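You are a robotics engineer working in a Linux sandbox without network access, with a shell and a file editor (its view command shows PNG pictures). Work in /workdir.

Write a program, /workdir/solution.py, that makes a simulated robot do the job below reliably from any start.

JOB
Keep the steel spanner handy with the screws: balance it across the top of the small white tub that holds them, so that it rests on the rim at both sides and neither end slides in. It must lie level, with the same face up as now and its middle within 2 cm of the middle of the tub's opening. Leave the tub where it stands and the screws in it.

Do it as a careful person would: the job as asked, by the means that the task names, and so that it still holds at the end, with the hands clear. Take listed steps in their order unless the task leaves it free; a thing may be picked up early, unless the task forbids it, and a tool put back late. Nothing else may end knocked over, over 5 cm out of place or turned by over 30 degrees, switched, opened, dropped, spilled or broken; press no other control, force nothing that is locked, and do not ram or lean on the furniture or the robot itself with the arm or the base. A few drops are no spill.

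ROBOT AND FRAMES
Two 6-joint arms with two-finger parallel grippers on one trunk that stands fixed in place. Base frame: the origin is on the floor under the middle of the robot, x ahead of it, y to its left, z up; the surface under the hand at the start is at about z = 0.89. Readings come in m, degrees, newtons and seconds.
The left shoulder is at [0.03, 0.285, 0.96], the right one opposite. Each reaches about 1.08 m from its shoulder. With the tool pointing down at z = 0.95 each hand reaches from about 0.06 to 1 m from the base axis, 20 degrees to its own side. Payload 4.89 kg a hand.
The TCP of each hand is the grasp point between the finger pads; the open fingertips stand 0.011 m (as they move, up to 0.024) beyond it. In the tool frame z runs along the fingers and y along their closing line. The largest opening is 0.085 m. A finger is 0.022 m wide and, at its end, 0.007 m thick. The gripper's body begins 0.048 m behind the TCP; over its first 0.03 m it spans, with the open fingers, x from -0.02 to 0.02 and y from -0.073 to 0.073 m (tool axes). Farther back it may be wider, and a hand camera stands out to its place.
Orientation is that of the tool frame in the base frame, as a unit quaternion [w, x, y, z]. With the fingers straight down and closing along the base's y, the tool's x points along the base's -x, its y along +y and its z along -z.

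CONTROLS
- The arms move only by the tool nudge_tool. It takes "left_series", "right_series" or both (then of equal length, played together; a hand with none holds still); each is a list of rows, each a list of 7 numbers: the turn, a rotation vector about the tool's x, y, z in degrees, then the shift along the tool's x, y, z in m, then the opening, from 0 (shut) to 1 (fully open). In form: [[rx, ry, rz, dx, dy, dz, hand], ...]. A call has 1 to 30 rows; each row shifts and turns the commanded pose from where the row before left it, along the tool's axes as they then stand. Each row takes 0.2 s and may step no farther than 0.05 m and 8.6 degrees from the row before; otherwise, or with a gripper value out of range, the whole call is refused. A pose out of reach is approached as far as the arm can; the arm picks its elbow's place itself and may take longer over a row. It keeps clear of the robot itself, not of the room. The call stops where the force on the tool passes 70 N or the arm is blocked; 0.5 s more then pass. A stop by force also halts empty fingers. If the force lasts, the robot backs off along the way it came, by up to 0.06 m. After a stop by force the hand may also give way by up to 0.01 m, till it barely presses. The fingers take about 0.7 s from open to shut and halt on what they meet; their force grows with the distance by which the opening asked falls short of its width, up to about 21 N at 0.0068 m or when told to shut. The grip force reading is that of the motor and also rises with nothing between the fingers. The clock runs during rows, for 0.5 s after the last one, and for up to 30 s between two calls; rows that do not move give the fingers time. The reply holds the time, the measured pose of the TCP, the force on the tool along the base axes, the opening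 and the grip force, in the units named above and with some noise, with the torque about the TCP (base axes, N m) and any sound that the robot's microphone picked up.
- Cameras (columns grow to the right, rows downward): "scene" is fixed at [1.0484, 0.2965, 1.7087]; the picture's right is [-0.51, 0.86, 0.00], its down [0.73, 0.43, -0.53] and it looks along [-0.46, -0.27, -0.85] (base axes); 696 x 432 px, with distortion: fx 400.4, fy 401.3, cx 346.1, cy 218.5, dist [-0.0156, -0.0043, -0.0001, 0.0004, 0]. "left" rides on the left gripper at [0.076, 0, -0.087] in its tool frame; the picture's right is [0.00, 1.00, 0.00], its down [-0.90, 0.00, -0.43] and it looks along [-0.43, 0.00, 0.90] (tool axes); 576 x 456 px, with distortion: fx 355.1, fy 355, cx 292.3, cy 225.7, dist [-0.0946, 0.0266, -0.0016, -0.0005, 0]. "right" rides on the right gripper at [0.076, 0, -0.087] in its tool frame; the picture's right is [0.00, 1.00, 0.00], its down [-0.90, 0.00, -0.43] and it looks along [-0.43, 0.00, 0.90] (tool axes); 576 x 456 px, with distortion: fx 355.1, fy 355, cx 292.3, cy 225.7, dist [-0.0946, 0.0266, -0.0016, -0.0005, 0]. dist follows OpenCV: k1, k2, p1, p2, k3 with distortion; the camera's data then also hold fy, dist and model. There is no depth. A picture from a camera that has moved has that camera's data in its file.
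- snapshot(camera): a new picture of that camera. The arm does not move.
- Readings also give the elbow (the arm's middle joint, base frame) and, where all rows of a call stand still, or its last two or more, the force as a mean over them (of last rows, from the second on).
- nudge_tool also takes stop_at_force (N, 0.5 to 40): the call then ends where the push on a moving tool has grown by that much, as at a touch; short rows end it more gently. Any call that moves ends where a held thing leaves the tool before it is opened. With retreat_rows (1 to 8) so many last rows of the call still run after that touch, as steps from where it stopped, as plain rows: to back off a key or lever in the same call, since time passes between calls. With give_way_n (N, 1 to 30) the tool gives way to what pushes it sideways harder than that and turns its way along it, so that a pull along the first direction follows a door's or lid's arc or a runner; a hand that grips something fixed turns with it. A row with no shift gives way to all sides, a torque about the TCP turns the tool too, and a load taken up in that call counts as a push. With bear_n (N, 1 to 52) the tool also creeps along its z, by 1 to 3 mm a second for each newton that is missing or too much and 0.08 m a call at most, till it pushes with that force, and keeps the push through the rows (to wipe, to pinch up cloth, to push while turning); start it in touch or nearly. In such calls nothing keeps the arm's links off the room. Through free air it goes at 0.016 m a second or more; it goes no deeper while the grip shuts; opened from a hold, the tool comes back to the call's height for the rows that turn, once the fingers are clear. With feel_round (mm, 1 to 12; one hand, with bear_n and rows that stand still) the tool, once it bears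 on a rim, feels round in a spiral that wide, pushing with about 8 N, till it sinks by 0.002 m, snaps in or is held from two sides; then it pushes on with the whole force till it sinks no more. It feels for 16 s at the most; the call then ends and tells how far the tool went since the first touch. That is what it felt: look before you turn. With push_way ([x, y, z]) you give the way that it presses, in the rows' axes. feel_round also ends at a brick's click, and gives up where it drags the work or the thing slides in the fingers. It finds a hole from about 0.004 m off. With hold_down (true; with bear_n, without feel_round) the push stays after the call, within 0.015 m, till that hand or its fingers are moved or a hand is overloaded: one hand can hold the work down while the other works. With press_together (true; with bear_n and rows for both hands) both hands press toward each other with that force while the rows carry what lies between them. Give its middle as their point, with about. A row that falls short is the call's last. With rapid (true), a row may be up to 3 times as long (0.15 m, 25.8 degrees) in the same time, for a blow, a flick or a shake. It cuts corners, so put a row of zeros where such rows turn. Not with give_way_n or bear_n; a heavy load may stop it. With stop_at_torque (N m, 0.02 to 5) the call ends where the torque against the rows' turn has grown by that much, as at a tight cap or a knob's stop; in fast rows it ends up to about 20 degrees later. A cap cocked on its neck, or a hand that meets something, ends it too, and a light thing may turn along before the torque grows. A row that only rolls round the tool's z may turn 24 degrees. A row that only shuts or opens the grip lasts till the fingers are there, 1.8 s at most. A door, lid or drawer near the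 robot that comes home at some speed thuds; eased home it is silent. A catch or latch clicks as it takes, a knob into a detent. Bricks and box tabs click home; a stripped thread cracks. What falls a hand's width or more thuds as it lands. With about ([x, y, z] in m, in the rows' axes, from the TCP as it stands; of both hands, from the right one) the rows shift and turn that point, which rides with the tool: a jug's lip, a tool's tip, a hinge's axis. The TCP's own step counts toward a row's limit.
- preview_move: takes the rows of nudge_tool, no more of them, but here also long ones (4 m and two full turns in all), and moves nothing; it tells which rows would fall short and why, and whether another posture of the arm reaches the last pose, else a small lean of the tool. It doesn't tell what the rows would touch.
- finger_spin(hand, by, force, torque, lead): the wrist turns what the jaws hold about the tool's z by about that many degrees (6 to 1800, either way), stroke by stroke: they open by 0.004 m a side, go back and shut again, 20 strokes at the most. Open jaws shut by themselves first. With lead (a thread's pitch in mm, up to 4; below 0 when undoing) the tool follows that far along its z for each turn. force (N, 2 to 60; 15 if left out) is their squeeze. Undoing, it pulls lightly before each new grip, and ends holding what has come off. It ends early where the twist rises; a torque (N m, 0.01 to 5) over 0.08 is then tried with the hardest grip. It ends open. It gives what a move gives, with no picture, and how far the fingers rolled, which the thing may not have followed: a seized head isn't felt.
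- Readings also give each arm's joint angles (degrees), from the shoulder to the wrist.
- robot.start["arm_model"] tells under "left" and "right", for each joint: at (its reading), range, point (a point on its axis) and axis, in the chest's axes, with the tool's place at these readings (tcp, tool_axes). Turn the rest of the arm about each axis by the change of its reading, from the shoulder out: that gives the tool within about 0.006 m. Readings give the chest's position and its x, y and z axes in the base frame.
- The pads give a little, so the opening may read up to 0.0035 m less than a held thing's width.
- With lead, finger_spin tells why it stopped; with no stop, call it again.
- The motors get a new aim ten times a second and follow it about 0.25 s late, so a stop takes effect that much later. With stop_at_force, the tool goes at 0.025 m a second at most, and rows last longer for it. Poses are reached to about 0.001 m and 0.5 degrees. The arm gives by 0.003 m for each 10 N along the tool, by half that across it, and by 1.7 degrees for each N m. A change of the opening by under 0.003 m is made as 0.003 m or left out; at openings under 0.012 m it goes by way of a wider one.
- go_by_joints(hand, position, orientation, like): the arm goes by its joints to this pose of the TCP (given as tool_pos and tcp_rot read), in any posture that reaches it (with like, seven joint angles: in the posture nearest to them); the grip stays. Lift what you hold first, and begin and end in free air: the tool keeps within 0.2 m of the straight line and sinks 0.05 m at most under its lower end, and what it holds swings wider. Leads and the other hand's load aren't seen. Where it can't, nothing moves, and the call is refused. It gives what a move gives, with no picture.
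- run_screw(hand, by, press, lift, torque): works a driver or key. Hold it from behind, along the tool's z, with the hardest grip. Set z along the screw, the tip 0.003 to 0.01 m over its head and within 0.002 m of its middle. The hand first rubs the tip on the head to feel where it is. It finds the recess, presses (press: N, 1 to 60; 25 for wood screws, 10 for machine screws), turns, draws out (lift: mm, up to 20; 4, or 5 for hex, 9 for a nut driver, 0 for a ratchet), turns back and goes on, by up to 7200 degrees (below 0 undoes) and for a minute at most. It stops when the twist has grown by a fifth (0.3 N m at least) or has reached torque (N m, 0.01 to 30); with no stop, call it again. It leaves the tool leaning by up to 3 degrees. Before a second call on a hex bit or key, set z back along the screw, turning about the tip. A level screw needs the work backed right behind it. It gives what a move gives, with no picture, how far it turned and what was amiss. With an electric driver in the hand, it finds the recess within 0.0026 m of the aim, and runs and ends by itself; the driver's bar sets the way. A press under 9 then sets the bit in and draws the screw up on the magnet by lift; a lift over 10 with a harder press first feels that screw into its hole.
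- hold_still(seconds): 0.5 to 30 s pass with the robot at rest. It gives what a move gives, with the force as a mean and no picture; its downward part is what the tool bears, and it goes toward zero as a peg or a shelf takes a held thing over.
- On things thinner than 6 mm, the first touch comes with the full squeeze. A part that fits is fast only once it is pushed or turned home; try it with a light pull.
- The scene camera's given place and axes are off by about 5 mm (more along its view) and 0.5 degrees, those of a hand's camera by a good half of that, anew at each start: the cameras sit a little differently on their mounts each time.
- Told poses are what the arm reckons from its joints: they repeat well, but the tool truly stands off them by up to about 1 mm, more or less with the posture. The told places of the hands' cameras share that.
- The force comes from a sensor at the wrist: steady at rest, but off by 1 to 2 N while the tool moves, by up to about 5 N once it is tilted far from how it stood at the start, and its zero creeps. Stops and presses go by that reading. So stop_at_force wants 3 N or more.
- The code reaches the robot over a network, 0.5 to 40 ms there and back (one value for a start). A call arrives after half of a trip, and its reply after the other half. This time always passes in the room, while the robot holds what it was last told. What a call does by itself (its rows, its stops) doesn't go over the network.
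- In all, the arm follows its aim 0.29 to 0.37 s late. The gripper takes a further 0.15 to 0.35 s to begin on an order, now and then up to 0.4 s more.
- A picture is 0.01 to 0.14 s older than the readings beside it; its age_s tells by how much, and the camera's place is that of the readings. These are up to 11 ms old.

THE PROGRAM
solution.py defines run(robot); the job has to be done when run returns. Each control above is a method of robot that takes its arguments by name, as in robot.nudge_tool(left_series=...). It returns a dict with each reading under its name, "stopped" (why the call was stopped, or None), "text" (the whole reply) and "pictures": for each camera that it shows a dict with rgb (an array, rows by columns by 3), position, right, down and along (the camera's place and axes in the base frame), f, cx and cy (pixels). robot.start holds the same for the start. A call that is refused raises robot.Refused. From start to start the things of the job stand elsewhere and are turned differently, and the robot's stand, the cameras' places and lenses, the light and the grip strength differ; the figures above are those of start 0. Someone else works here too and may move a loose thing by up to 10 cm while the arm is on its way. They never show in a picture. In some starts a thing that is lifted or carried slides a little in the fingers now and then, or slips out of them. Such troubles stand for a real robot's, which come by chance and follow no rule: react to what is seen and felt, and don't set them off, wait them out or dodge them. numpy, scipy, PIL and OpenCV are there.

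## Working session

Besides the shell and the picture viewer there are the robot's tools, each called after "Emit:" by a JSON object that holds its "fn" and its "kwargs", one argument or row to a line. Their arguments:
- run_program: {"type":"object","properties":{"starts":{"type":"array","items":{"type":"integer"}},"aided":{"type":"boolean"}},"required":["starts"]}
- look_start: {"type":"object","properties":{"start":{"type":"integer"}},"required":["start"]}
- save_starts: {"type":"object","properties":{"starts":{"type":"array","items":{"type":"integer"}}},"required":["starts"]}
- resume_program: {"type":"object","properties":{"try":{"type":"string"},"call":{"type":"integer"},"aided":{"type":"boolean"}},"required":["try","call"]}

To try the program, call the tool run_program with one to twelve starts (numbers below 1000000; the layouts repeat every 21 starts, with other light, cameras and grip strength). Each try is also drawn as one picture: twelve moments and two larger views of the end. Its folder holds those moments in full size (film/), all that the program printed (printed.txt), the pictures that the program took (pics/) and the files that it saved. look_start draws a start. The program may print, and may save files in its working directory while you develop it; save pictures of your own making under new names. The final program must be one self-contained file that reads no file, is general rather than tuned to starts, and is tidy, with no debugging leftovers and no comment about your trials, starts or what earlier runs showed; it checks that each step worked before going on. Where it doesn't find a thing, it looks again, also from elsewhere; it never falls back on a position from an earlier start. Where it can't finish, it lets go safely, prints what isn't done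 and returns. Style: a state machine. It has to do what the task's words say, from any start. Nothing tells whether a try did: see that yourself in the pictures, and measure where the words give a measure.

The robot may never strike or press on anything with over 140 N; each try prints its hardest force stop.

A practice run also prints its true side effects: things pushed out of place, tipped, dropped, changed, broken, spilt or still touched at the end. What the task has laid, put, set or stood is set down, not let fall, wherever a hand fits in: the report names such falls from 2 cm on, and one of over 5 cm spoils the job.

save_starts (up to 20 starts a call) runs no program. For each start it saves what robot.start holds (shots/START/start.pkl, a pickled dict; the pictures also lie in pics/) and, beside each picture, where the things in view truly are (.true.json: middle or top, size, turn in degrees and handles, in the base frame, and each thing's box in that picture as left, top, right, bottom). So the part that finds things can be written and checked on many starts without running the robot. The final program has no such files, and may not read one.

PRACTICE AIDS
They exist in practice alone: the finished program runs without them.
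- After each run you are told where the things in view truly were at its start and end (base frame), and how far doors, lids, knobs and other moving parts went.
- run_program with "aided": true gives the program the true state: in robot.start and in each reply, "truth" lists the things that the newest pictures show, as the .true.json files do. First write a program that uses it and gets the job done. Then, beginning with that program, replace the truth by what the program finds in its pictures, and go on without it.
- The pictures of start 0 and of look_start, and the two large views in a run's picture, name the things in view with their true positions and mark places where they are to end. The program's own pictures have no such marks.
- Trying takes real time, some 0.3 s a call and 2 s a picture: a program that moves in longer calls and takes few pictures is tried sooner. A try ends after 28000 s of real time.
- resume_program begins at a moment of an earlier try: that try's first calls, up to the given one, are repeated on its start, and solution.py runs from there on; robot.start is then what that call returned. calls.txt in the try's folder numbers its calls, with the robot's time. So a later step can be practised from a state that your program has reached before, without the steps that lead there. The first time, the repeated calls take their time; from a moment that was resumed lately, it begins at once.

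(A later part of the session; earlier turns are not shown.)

View /workdir/dev/m_scene0.png

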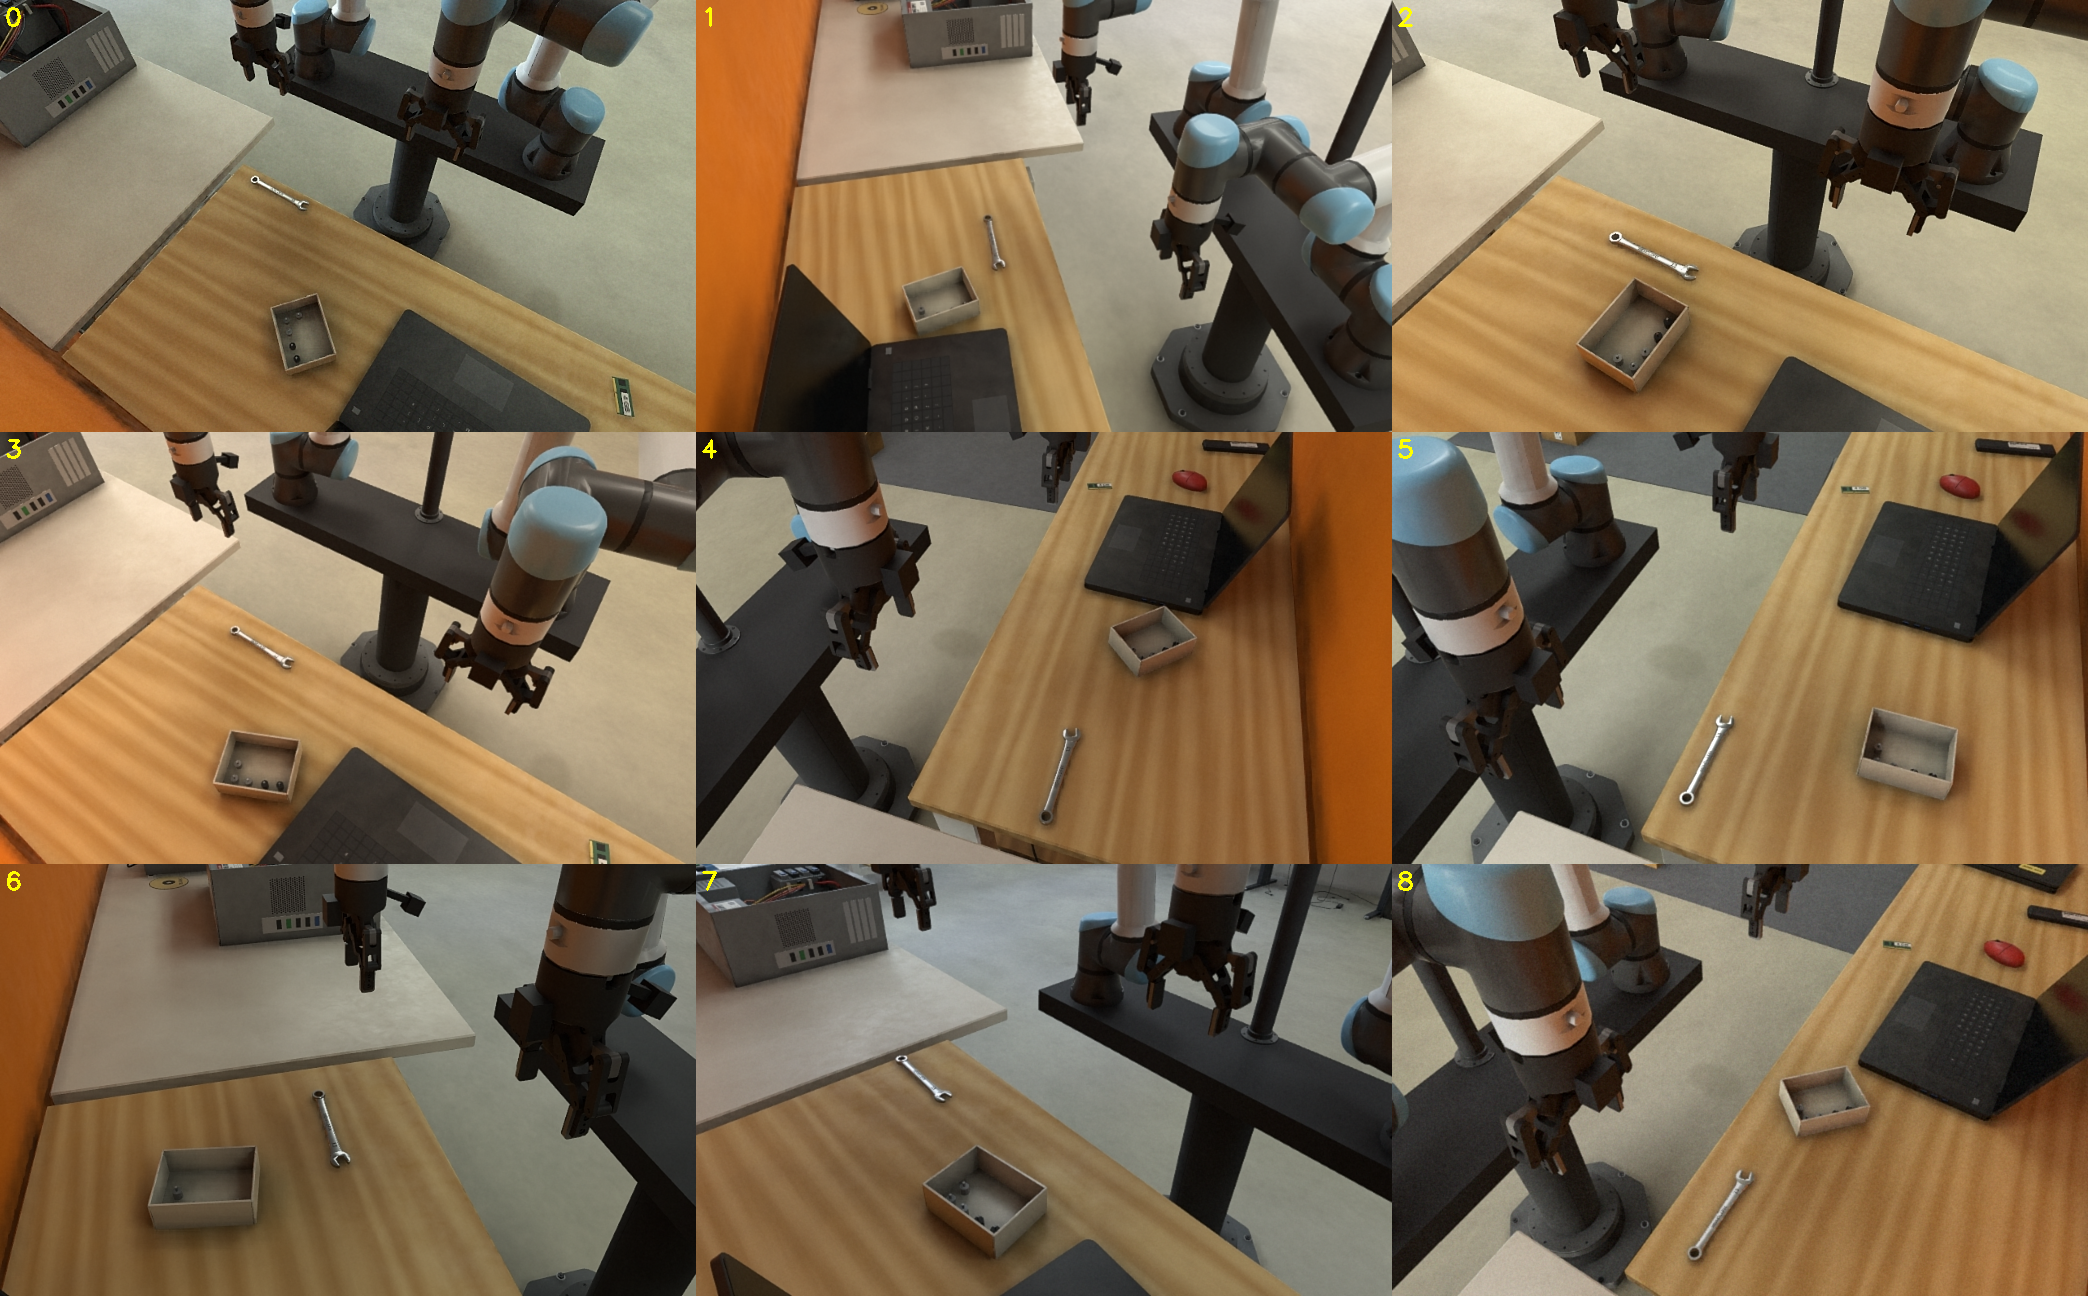

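View /workdir/dev/m_scene9.png

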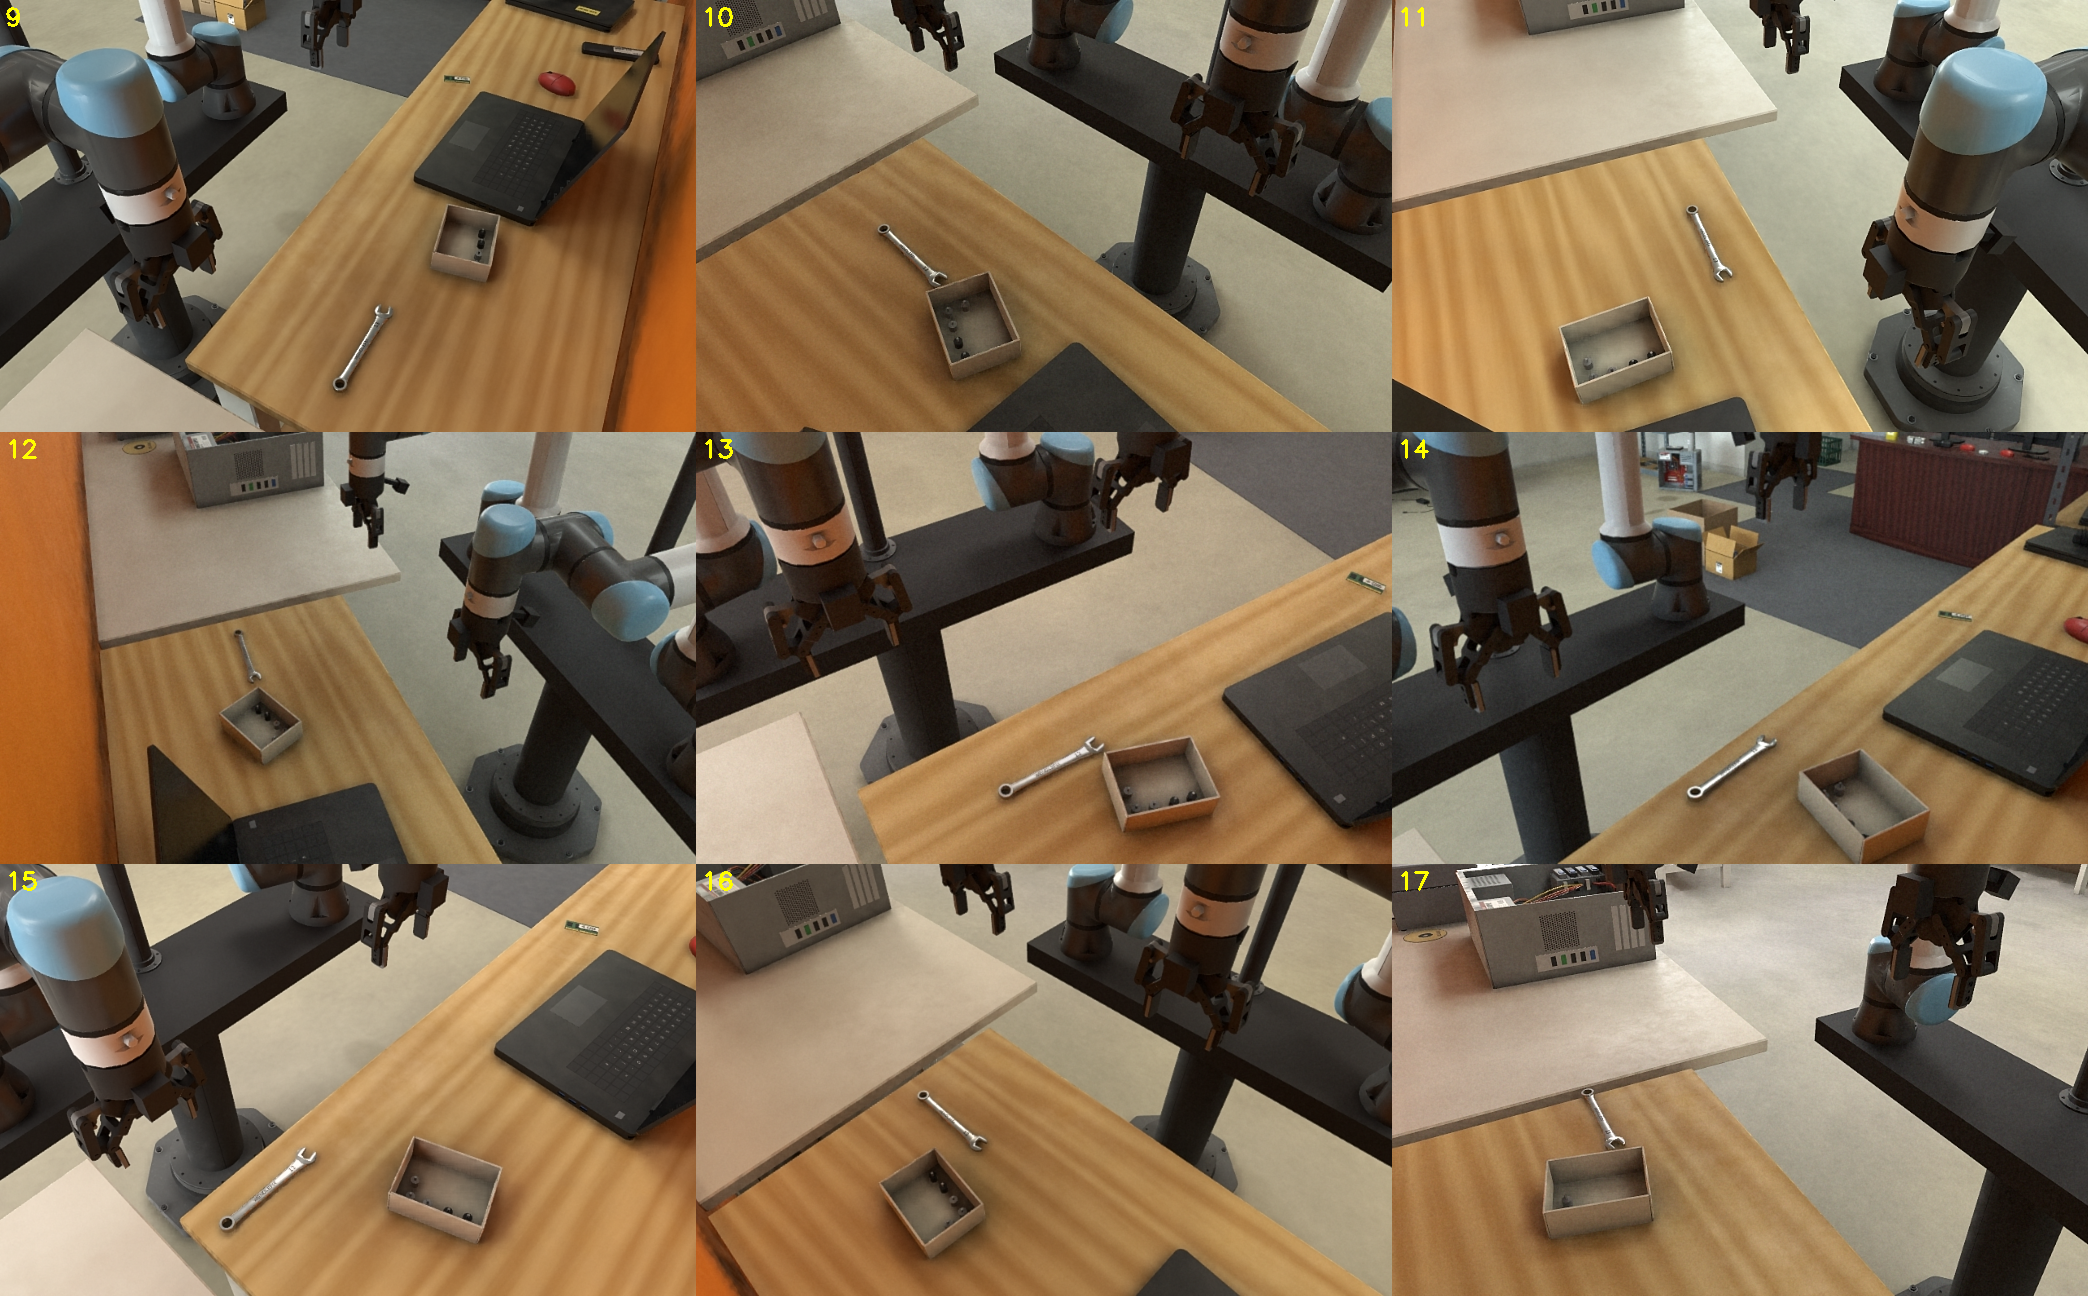

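View /workdir/dev/m_right0.png

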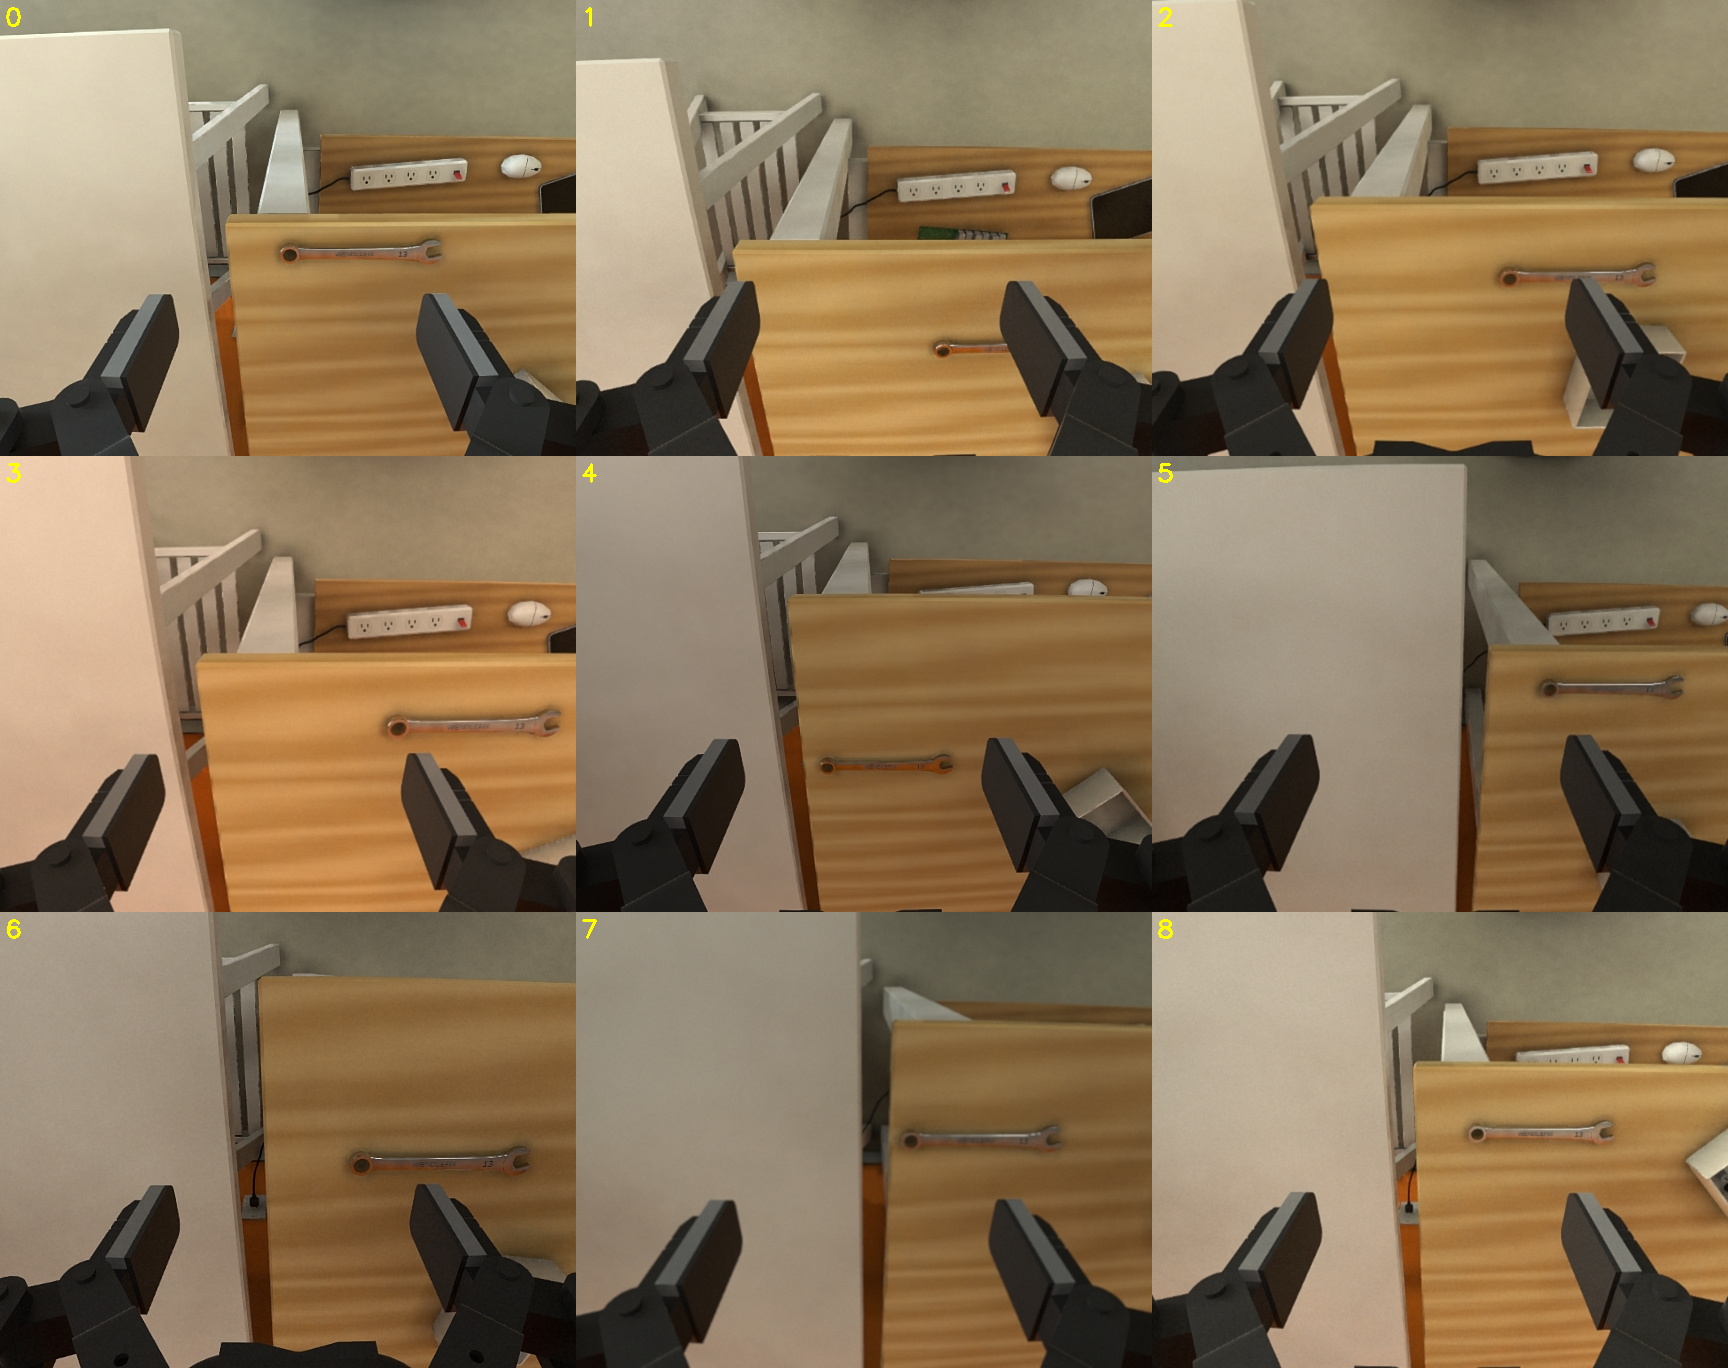

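```bash
cd /workdir; cat > dev/geo.py <<'E'
import pickle,json,numpy as np,cv2
def load(i):
    s=pickle.load(open(f'/workdir/shots/{i}/start.pkl','rb'))
    t={}
    for c in ['scene','left','right']:
        for th in json.load(open(f'/workdir/shots/{i}/pics/000_{c}.true.json'))['things']: t[th['name']]=th
    return s,t
def ray(p,uv):
    K=np.array([[p['f'],0,p['cx']],[0,p['fy'],p['cy']],[0,0,1]])
    n=cv2.undistortPoints(np.array([[uv]],float),K,np.array(p['dist'],float))[0,0]
    d=n[0]*np.array(p['right'])+n[1]*np.array(p['down'])+np.array(p['along'])
    return np.array(p['position']),d/np.linalg.norm(d)
def tri(rs):
    A=sum(np.eye(3)-np.outer(d,d) for o,d in rs);b=sum((np.eye(3)-np.outer(d,d))@o for o,d in rs)
    return np.linalg.solve(A,b)
def onz(p,uv,z):
    o,d=ray(p,uv);return o+d*(z-o[2])/d[2]
if __name__=='__main__':
    s,t=load(0);P=s['pictures']
    print('side table corner',tri([ray(P['right'],(172,30)),ray(P['scene'],(273,119))]))
    print('desk corner',onz(P['right'],(227,222),.89),onz(P['scene'],(244,165),.89),'far',onz(P['scene'],(63,355),.89))
    from scipy.spatial.transform import Rotation as R
    for i in range(20):
        s,t=load(i)
        sp=np.array(t['spanner']['centre']);tb=np.array(t['screw tub']['centre'])
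        d=lambda p,y:round(float(np.hypot(p[0]-.06,p[1]-y)),3)
        o=[]
        for h in ['left','right']:
            q=s[h+'_tcp_rot'];M=R.from_quat(q[1:]+q[:1]).as_matrix();p=s['pictures'][h]
            o+=[np.round(M.T@(p['position']-s[h+'_tool_pos']),3),np.round(M.T@p['along'],2)]
        print(i,'sp L/R',d(sp,.42),d(sp,-.42),'tub L/R',d(tb,.42),d(tb,-.42),t['screw tub']['yaw'],*o)
E
python3 dev/geo.py
```

```text
side table corner [ 0.41455286 -0.32035241  0.87865688]
desk corner [ 0.59183263 -0.28349804  0.89      ] [ 0.59935144 -0.2783851   0.89      ] far [ 1.17251918 -0.29007845  0.89      ]
0 sp L/R 0.798 0.625 tub L/R 0.885 0.982 49.0 [ 0.076  0.001 -0.086] [-0.43  0.    0.9 ] [ 0.076 -0.    -0.087] [-0.43  0.    0.9 ]
1 sp L/R 0.817 0.829 tub L/R 0.874 1.026 -167.0 [ 0.077 -0.    -0.086] [-0.43 -0.    0.9 ] [ 0.076 -0.    -0.087] [-0.43 -0.    0.9 ]
2 sp L/R 0.747 0.733 tub L/R 0.83 0.885 177.0 [ 0.076 -0.    -0.086] [-0.43 -0.    0.9 ] [ 0.076  0.    -0.087] [-0.43 -0.    0.9 ]
3 sp L/R 0.745 0.706 tub L/R 0.845 0.981 116.0 [ 0.077  0.001 -0.086] [-0.43 -0.    0.9 ] [ 0.077 -0.    -0.087] [-0.43 -0.    0.9 ]
4 sp L/R 0.886 0.752 tub L/R 0.825 0.991 45.0 [ 0.077 -0.    -0.086] [-0.43 -0.    0.9 ] [ 0.076 -0.    -0.087] [-0.43 -0.    0.9 ]
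5 sp L/R 0.734 0.614 tub L/R 0.904 0.912 2.0 [ 0.076 -0.001 -0.086] [-0.43  0.    0.9 ] [ 0.076  0.    -0.086] [-0.43  0.    0.9 ]
6 sp L/R 0.806 0.722 tub L/R 0.914 0.932 170.0 [ 0.076  0.    -0.086] [-0.43  0.    0.9 ] [ 0.077 -0.    -0.087] [-0.43  0.    0.9 ]
7 sp L/R 0.926 0.67 tub L/R 0.808 0.889 100.0 [ 0.076 -0.    -0.086] [-0.43 -0.    0.9 ] [ 0.077  0.    -0.087] [-0.43 -0.    0.9 ]
8 sp L/R 0.756 0.646 tub L/R 0.651 0.851 46.0 [ 0.076  0.    -0.086] [-0.43  0.    0.9 ] [ 0.076  0.    -0.087] [-0.43  0.    0.9 ]
9 sp L/R 0.904 0.767 tub L/R 0.833 0.958 100.0 [ 0.077  0.    -0.086] [-0.43  0.    0.9 ] [ 0.076 -0.    -0.087] [-0.43 -0.    0.9 ]
10 sp L/R 0.872 0.826 tub L/R 0.808 0.942 67.0 [ 0.076 -0.    -0.086] [-0.43  0.    0.9 ] [ 0.076  0.    -0.087] [-0.43  0.    0.9 ]
11 sp L/R 0.8 0.78 tub L/R 0.902 1.021 -178.0 [ 0.077 -0.    -0.086] [-0.43  0.    0.9 ] [ 0.076 -0.    -0.087] [-0.43 -0.    0.9 ]
12 sp L/R 0.99 0.853 tub L/R 0.901 0.962 -65.0 [ 0.076 -0.    -0.086] [-0.43  0.    0.9 ] [ 0.077  0.    -0.087] [-0.43  0.    0.9 ]
13 sp L/R 0.719 0.736 tub L/R 0.76 0.885 72.0 [ 0.077 -0.    -0.086] [-0.43 -0.    0.9 ] [ 0.076 -0.    -0.087] [-0.43  0.    0.9 ]
14 sp L/R 0.729 0.696 tub L/R 0.859 0.867 -21.0 [ 0.076  0.    -0.086] [-0.43  0.    0.9 ] [ 0.078  0.    -0.086] [-0.43  0.    0.9 ]
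15 sp L/R 0.839 0.573 tub L/R 0.872 0.806 19.0 [ 0.076 -0.    -0.086] [-0.43 -0.    0.9 ] [ 0.077  0.    -0.087] [-0.43 -0.    0.9 ]
16 sp L/R 0.903 0.742 tub L/R 0.942 0.899 -96.0 [ 0.076  0.    -0.086] [-0.43 -0.    0.9 ] [ 0.076 -0.    -0.087] [-0.43 -0.    0.9 ]
17 sp L/R 0.993 0.741 tub L/R 0.924 0.849 166.0 [ 0.076  0.    -0.086] [-0.43  0.    0.9 ] [ 0.077 -0.    -0.086] [-0.43 -0.    0.9 ]
18 sp L/R 0.784 0.681 tub L/R 0.714 0.822 164.0 [ 0.076 -0.    -0.086] [-0.43 -0.    0.9 ] [ 0.076 -0.    -0.087] [-0.43  0.    0.9 ]
19 sp L/R 0.954 0.825 tub L/R 0.908 1.04 117.0 [ 0.077  0.    -0.086] [-0.43 -0.    0.9 ] [ 0.076 -0.    -0.087] [-0.43 -0.    0.9 ]
```

Emit:
{"fn": "save_starts", "kwargs": {
  "starts": [20,21,22,23,24,25,26,27,28,29,30,31,32,33,34,35,36,37,38,39]
}}

```text
shots/20: start.pkl, pics/000_scene.true.json, pics/000_right.true.json, pics/000_left.true.json
shots/21: start.pkl, pics/000_scene.true.json, pics/000_right.true.json, pics/000_left.true.json
shots/22: start.pkl, pics/000_scene.true.json, pics/000_right.true.json, pics/000_left.true.json
shots/23: start.pkl, pics/000_scene.true.json, pics/000_right.true.json, pics/000_left.true.json
shots/24: start.pkl, pics/000_scene.true.json, pics/000_right.true.json, pics/000_left.true.json
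shots/25: start.pkl, pics/000_scene.true.json, pics/000_right.true.json, pics/000_left.true.json
shots/26: start.pkl, pics/000_scene.true.json, pics/000_right.true.json, pics/000_left.true.json
shots/27: start.pkl, pics/000_scene.true.json, pics/000_right.true.json, pics/000_left.true.json
shots/28: start.pkl, pics/000_scene.true.json, pics/000_right.true.json, pics/000_left.true.json
shots/29: start.pkl, pics/000_scene.true.json, pics/000_right.true.json, pics/000_left.true.json
shots/30: start.pkl, pics/000_scene.true.json, pics/000_right.true.json, pics/000_left.true.json
shots/31: start.pkl, pics/000_scene.true.json, pics/000_right.true.json, pics/000_left.true.json
shots/32: start.pkl, pics/000_scene.true.json, pics/000_right.true.json, pics/000_left.true.json
shots/33: start.pkl, pics/000_scene.true.json, pics/000_right.true.json, pics/000_left.true.json
shots/34: start.pkl, pics/000_scene.true.json, pics/000_right.true.json, pics/000_left.true.json
shots/35: start.pkl, pics/000_scene.true.json, pics/000_right.true.json, pics/000_left.true.json
shots/36: start.pkl, pics/000_scene.true.json, pics/000_right.true.json, pics/000_left.true.json
shots/37: start.pkl, pics/000_scene.true.json, pics/000_right.true.json, pics/000_left.true.json
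shots/38: start.pkl, pics/000_scene.true.json, pics/000_right.true.json, pics/000_left.true.json
shots/39: start.pkl, pics/000_scene.true.json, pics/000_right.true.json, pics/000_left.true.json
```

```bash
cd /workdir; cat > solution.py <<'E'
import numpy as np
from scipy.spatial.transform import Rotation as Rot

def down(yaw):
    c,s=np.cos(yaw),np.sin(yaw)
    return np.array([[c,s,0],[s,-c,0],[0,0,-1.]]).T

class Arm:
    def __init__(s,robot,hand):
        s.robot,s.hand,s.r,s.open=robot,hand,robot.start,1.0
    def pose(s):
        q=s.r[s.hand+'_tcp_rot']
        return np.array(s.r[s.hand+'_tool_pos']),Rot.from_quat(list(q[1:])+[q[0]]).as_matrix()
    def show(s,tag):
        h=s.hand;r=s.r
        print(tag,r['time'],r[h+'_tool_pos'],r[h+'_tcp_rot'],'F',r[h+'_ft_force'],'M',r[h+'_moment'],'w',r[h+'_grip_width'],r[h+'_gripper_force'],r[h+'_joint angles'],r['stopped'],list(r['pictures']))
    def move(s,p,R=None,opening=None,step=0.03,tail=0,**kw):
        p0,R0=s.pose()
        R=R0 if R is None else R
        if opening is not None: s.open=opening
        rv=Rot.from_matrix(R0.T@R).as_rotvec()
        n=int(max(1,np.ceil(np.linalg.norm(p-p0)/step),np.ceil(np.degrees(np.linalg.norm(rv))/8)))
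        rows=[]
        for i in range(n):
            Ri=R0@Rot.from_rotvec(rv*i/n).as_matrix()
            rows.append([*map(float,np.degrees(rv/n)),*map(float,Ri.T@(p-p0)/n),s.open])
        rows+=[[0,0,0,0,0,0,s.open]]*tail
        for k in range(0,len(rows),30):
            s.r=s.robot.nudge_tool(**{s.hand+'_series':rows[k:k+30]},**kw)
            if s.r['stopped']: break
        s.show('move->%s'%np.round(p,4))
    def grip(s,o):
        s.open=o
        s.r=s.robot.nudge_tool(**{s.hand+'_series':[[0,0,0,0,0,0,o]]*3});s.show('grip')
    def still(s):
        s.r=s.robot.hold_still(seconds=0.5);s.show('still')
    def snap(s):
        r=s.robot.snapshot(camera=s.hand)
        print('snap',[ (t['name'],t['centre'],t['yaw'],t['tilt'],t['foot_top_z']) for t in r.get('truth',[]) if t['name'] in('spanner','screw tub')])
        return r

def run(robot):
    T={t['name']:t for t in robot.start['truth']}
    sp=np.array(T['spanner']['centre']);tb=np.array(T['screw tub']['centre'])
    a=Arm(robot,'left')
    yaw=np.radians(T['spanner']['yaw'])
    R=down(yaw)
    print(robot.preview_move(left_series=[[0,0,0,-0.5,0,0,1]]))
    a.move(np.array([*sp[:2],1.03]),R)
    print(a.r['text'])
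    print(a.snap()['text'])
    a.move(np.array([*sp[:2],0.97]),R);a.snap()
    a.move(np.array([*sp[:2],0.925]),R,opening=0.4,tail=3);a.snap()
    a.still()
    a.move(np.array([*sp[:2],0.905]),R,step=0.001,stop_at_force=3)
    print(a.r['text'])
    a.still()
    for k in range(3):
        p,_=a.pose();a.move(p+[0,0,0.001],R);a.still()
    a.grip(0);print(a.r['text']);a.still();a.snap()
    zg=a.pose()[0][2]
    a.move(np.array([*sp[:2],zg+0.015]),R,step=0.005);a.still();a.snap()
    a.move(np.array([*sp[:2],zg+0.06]),R,step=0.01);a.still();a.snap()
    ty=np.radians(T['screw tub']['yaw']+90)
    ty=yaw+(ty-yaw+np.pi/2)%np.pi-np.pi/2
    R=down(ty)
    a.move(np.array([*tb[:2],zg+0.06]),R,step=0.015);a.still();a.snap();robot.snapshot(camera='scene')
    a.move(np.array([*tb[:2],zg+0.048]),R,step=0.005);a.still()
    f0=a.r['left_ft_force'][2]
    for k in range(16):
        a.move(np.array([*tb[:2],zg+0.0475-0.0005*k]),R,tail=3)
        if a.r['left_ft_force'][2]-f0>2: break
    a.snap()
    a.grip(0.4);a.snap()
    a.move(np.array([*tb[:2],zg+0.08]),R,step=0.01)
    a.move(np.array([*tb[:2],zg+0.14]),R,opening=1,tail=3);a.snap();robot.snapshot(camera='scene')
E
```

```text
(no output)
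```

Emit:
{"fn": "run_program", "kwargs": {
  "starts": [2],
  "aided": true
}}

```text
start 2: the program ran to its end; ended at 52 s after 48 calls; force stops 0; side effects: none; picture: runs/003_start2/film.png
truly, at the start (base frame, m): spanner middle [0.669, -0.012, 0.894], turned 90.0 degrees; screw tub middle [0.806, 0.056, 0.912], turned 177.0 degrees; thumbscrew middle [0.766, 0.083, 0.902], turned 177.0 degrees; thumbscrew middle [0.792, 0.084, 0.902], turned 177.0 degrees; laptop middle [0.87, 0.45, 0.899], turned -93.0 degrees; thumbscrew middle [0.822, 0.082, 0.902], turned 175.0 degrees; thumbscrew middle [0.847, 0.08, 0.902], turned 175.0 degrees; first pine bench laptop power button middle [0.956, 0.27, 0.909], slid to -0.0 (shut 0.0, open 0.002); thumbscrew middle [0.848, 0.053, 0.902], turned -180.0 degrees; first pine bench laptop lid middle [1.038, 0.441, 1.032], turned to 108.0 degrees (shut 0.0, open 130.0)
truly, at the end (base frame, m): spanner middle [0.806, 0.057, 0.937], turned 88.0 degrees; screw tub middle [0.806, 0.056, 0.912], turned 177.0 degrees; thumbscrew middle [0.822, 0.082, 0.902], turned 175.0 degrees; thumbscrew middle [0.792, 0.084, 0.902], turned 177.0 degrees; thumbscrew middle [0.848, 0.053, 0.902], turned -180.0 degrees; thumbscrew middle [0.847, 0.08, 0.902], turned 175.0 degrees; thumbscrew middle [0.766, 0.083, 0.902], turned 177.0 degrees; laptop middle [0.87, 0.45, 0.899], turned -93.0 degrees
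truly, parts that move: first pine bench laptop power button slides from 0 (shut) to 2 (open) mm: -0 at the start, -0 to -0 on the way, -0 at the end; first pine bench laptop lid turns from 0 (shut) to 130 (open) degrees: 108 at the start, 108 to 108 on the way, 108 at the end
8, -76.3] None []
move->[0.806  0.056  0.9632] 36.1 [0.8064, 0.0556, 0.963] [-0.003, 0.725, 0.688, 0.0] F [0.3, 0.0, -0.3] M [0.0, 0.06, 0.01] w 0.0137 26.9 [16.8, 50.9, 0.0, 42.4, 93.0, 90.2, -76.2] None []
move->[0.806  0.056  0.9627] 37.6 [0.8058, 0.0566, 0.963] [0.002, 0.725, 0.688, 0.003] F [0.2, -0.1, -0.3] M [0.02, 0.04, 0.0] w 0.0137 26.6 [16.7, 50.1, 0.0, 44.0, 94.5, 90.2, -76.2] None []
move->[0.806  0.056  0.9622] 39.0 [0.8056, 0.0557, 0.9625] [0.001, 0.726, 0.688, -0.001] F [0.2, 0.2, -0.2] M [0.0, 0.06, -0.01] w 0.0137 26.9 [16.7, 50.4, 0.0, 43.5, 93.9, 89.8, -76.3] None []
move->[0.806  0.056  0.9617] 40.5 [0.8065, 0.0558, 0.9613] [-0.003, 0.725, 0.688, -0.001] F [0.2, 0.0, -0.3] M [0.02, 0.04, -0.01] w 0.0137 26.7 [16.8, 50.9, 0.0, 42.7, 93.3, 90.1, -76.2] None []
move->[0.806  0.056  0.9612] 42.0 [0.8064, 0.0559, 0.9611] [0.001, 0.725, 0.688, -0.001] F [-0.1, 0.0, -0.2] M [0.01, 0.01, 0.0] w 0.0137 27.0 [16.6, 50.5, 0.0, 43.4, 94.0, 89.8, -76.3] None []
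move->[0.806  0.056  0.9607] 43.4 [0.8051, 0.0564, 0.9609] [0.001, 0.725, 0.688, -0.001] F [0.4, -0.1, 0.0] M [0.03, 0.07, -0.02] w 0.0137 26.8 [16.6, 50.3, 0.0, 44.0, 94.3, 89.8, -76.3] None []
move->[0.806  0.056  0.9602] 44.9 [0.8061, 0.056, 0.9605] [-0.001, 0.722, 0.692, 0.002] F [0.0, 0.2, 0.0] M [-0.03, 0.01, 0.01] w 0.0137 27.2 [16.8, 50.6, 0.0, 43.4, 94.1, 90.3, -75.7] None []
move->[0.806  0.056  0.9597] 46.4 [0.806, 0.056, 0.9603] [-0.002, 0.726, 0.688, 0.004] F [0.3, -0.2, 3.0] M [0.14, 0.05, -0.01] w 0.0137 26.6 [16.9, 50.6, 0.0, 43.4, 94.0, 90.5, -76.2] None []
snap [('spanner', [0.806, 0.057, 0.937], 88.0, 0, [0.933, 0.942]), ('screw tub', [0.806, 0.056, 0.912], 177.0, 0, [0.89, 0.935])]
grip 48.3 [0.8061, 0.0561, 0.9592] [0.001, 0.726, 0.688, -0.001] F [-0.1, 0.0, 0.9] M [0.0, 0.0, 0.01] w 0.0336 0.0 [16.7, 50.5, 0.0, 43.7, 94.2, 89.8, -76.4] None []
snap [('spanner', [0.806, 0.057, 0.937], 88.0, 1, [0.932, 0.942]), ('screw tub', [0.806, 0.056, 0.912], 177.0, 0, [0.89, 0.935])]
move->[0.806  0.056  0.9967] 49.8 [0.806, 0.0559, 0.9973] [0.001, 0.726, 0.688, -0.001] F [0.4, 0.2, 0.4] M [0.0, 0.07, -0.02] w 0.0336 0.1 [16.7, 50.3, 0.0, 38.6, 88.9, 89.8, -76.4] None []
move->[0.806  0.056  1.0567] 51.5 [0.806, 0.0552, 1.0564] [0.0, 0.726, 0.688, 0.004] F [0.2, 0.1, 0.1] M [0.01, 0.02, 0.0] w 0.0853 0.1 [16.9, 51.8, 0.0, 27.2, 79.2, 90.3, -76.2] None []
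snap [('spanner', [0.806, 0.057, 0.937], 88.0, 1, [0.932, 0.942]), ('screw tub', [0.806, 0.056, 0.912], 177.0, 0, [0.89, 0.935])]
```

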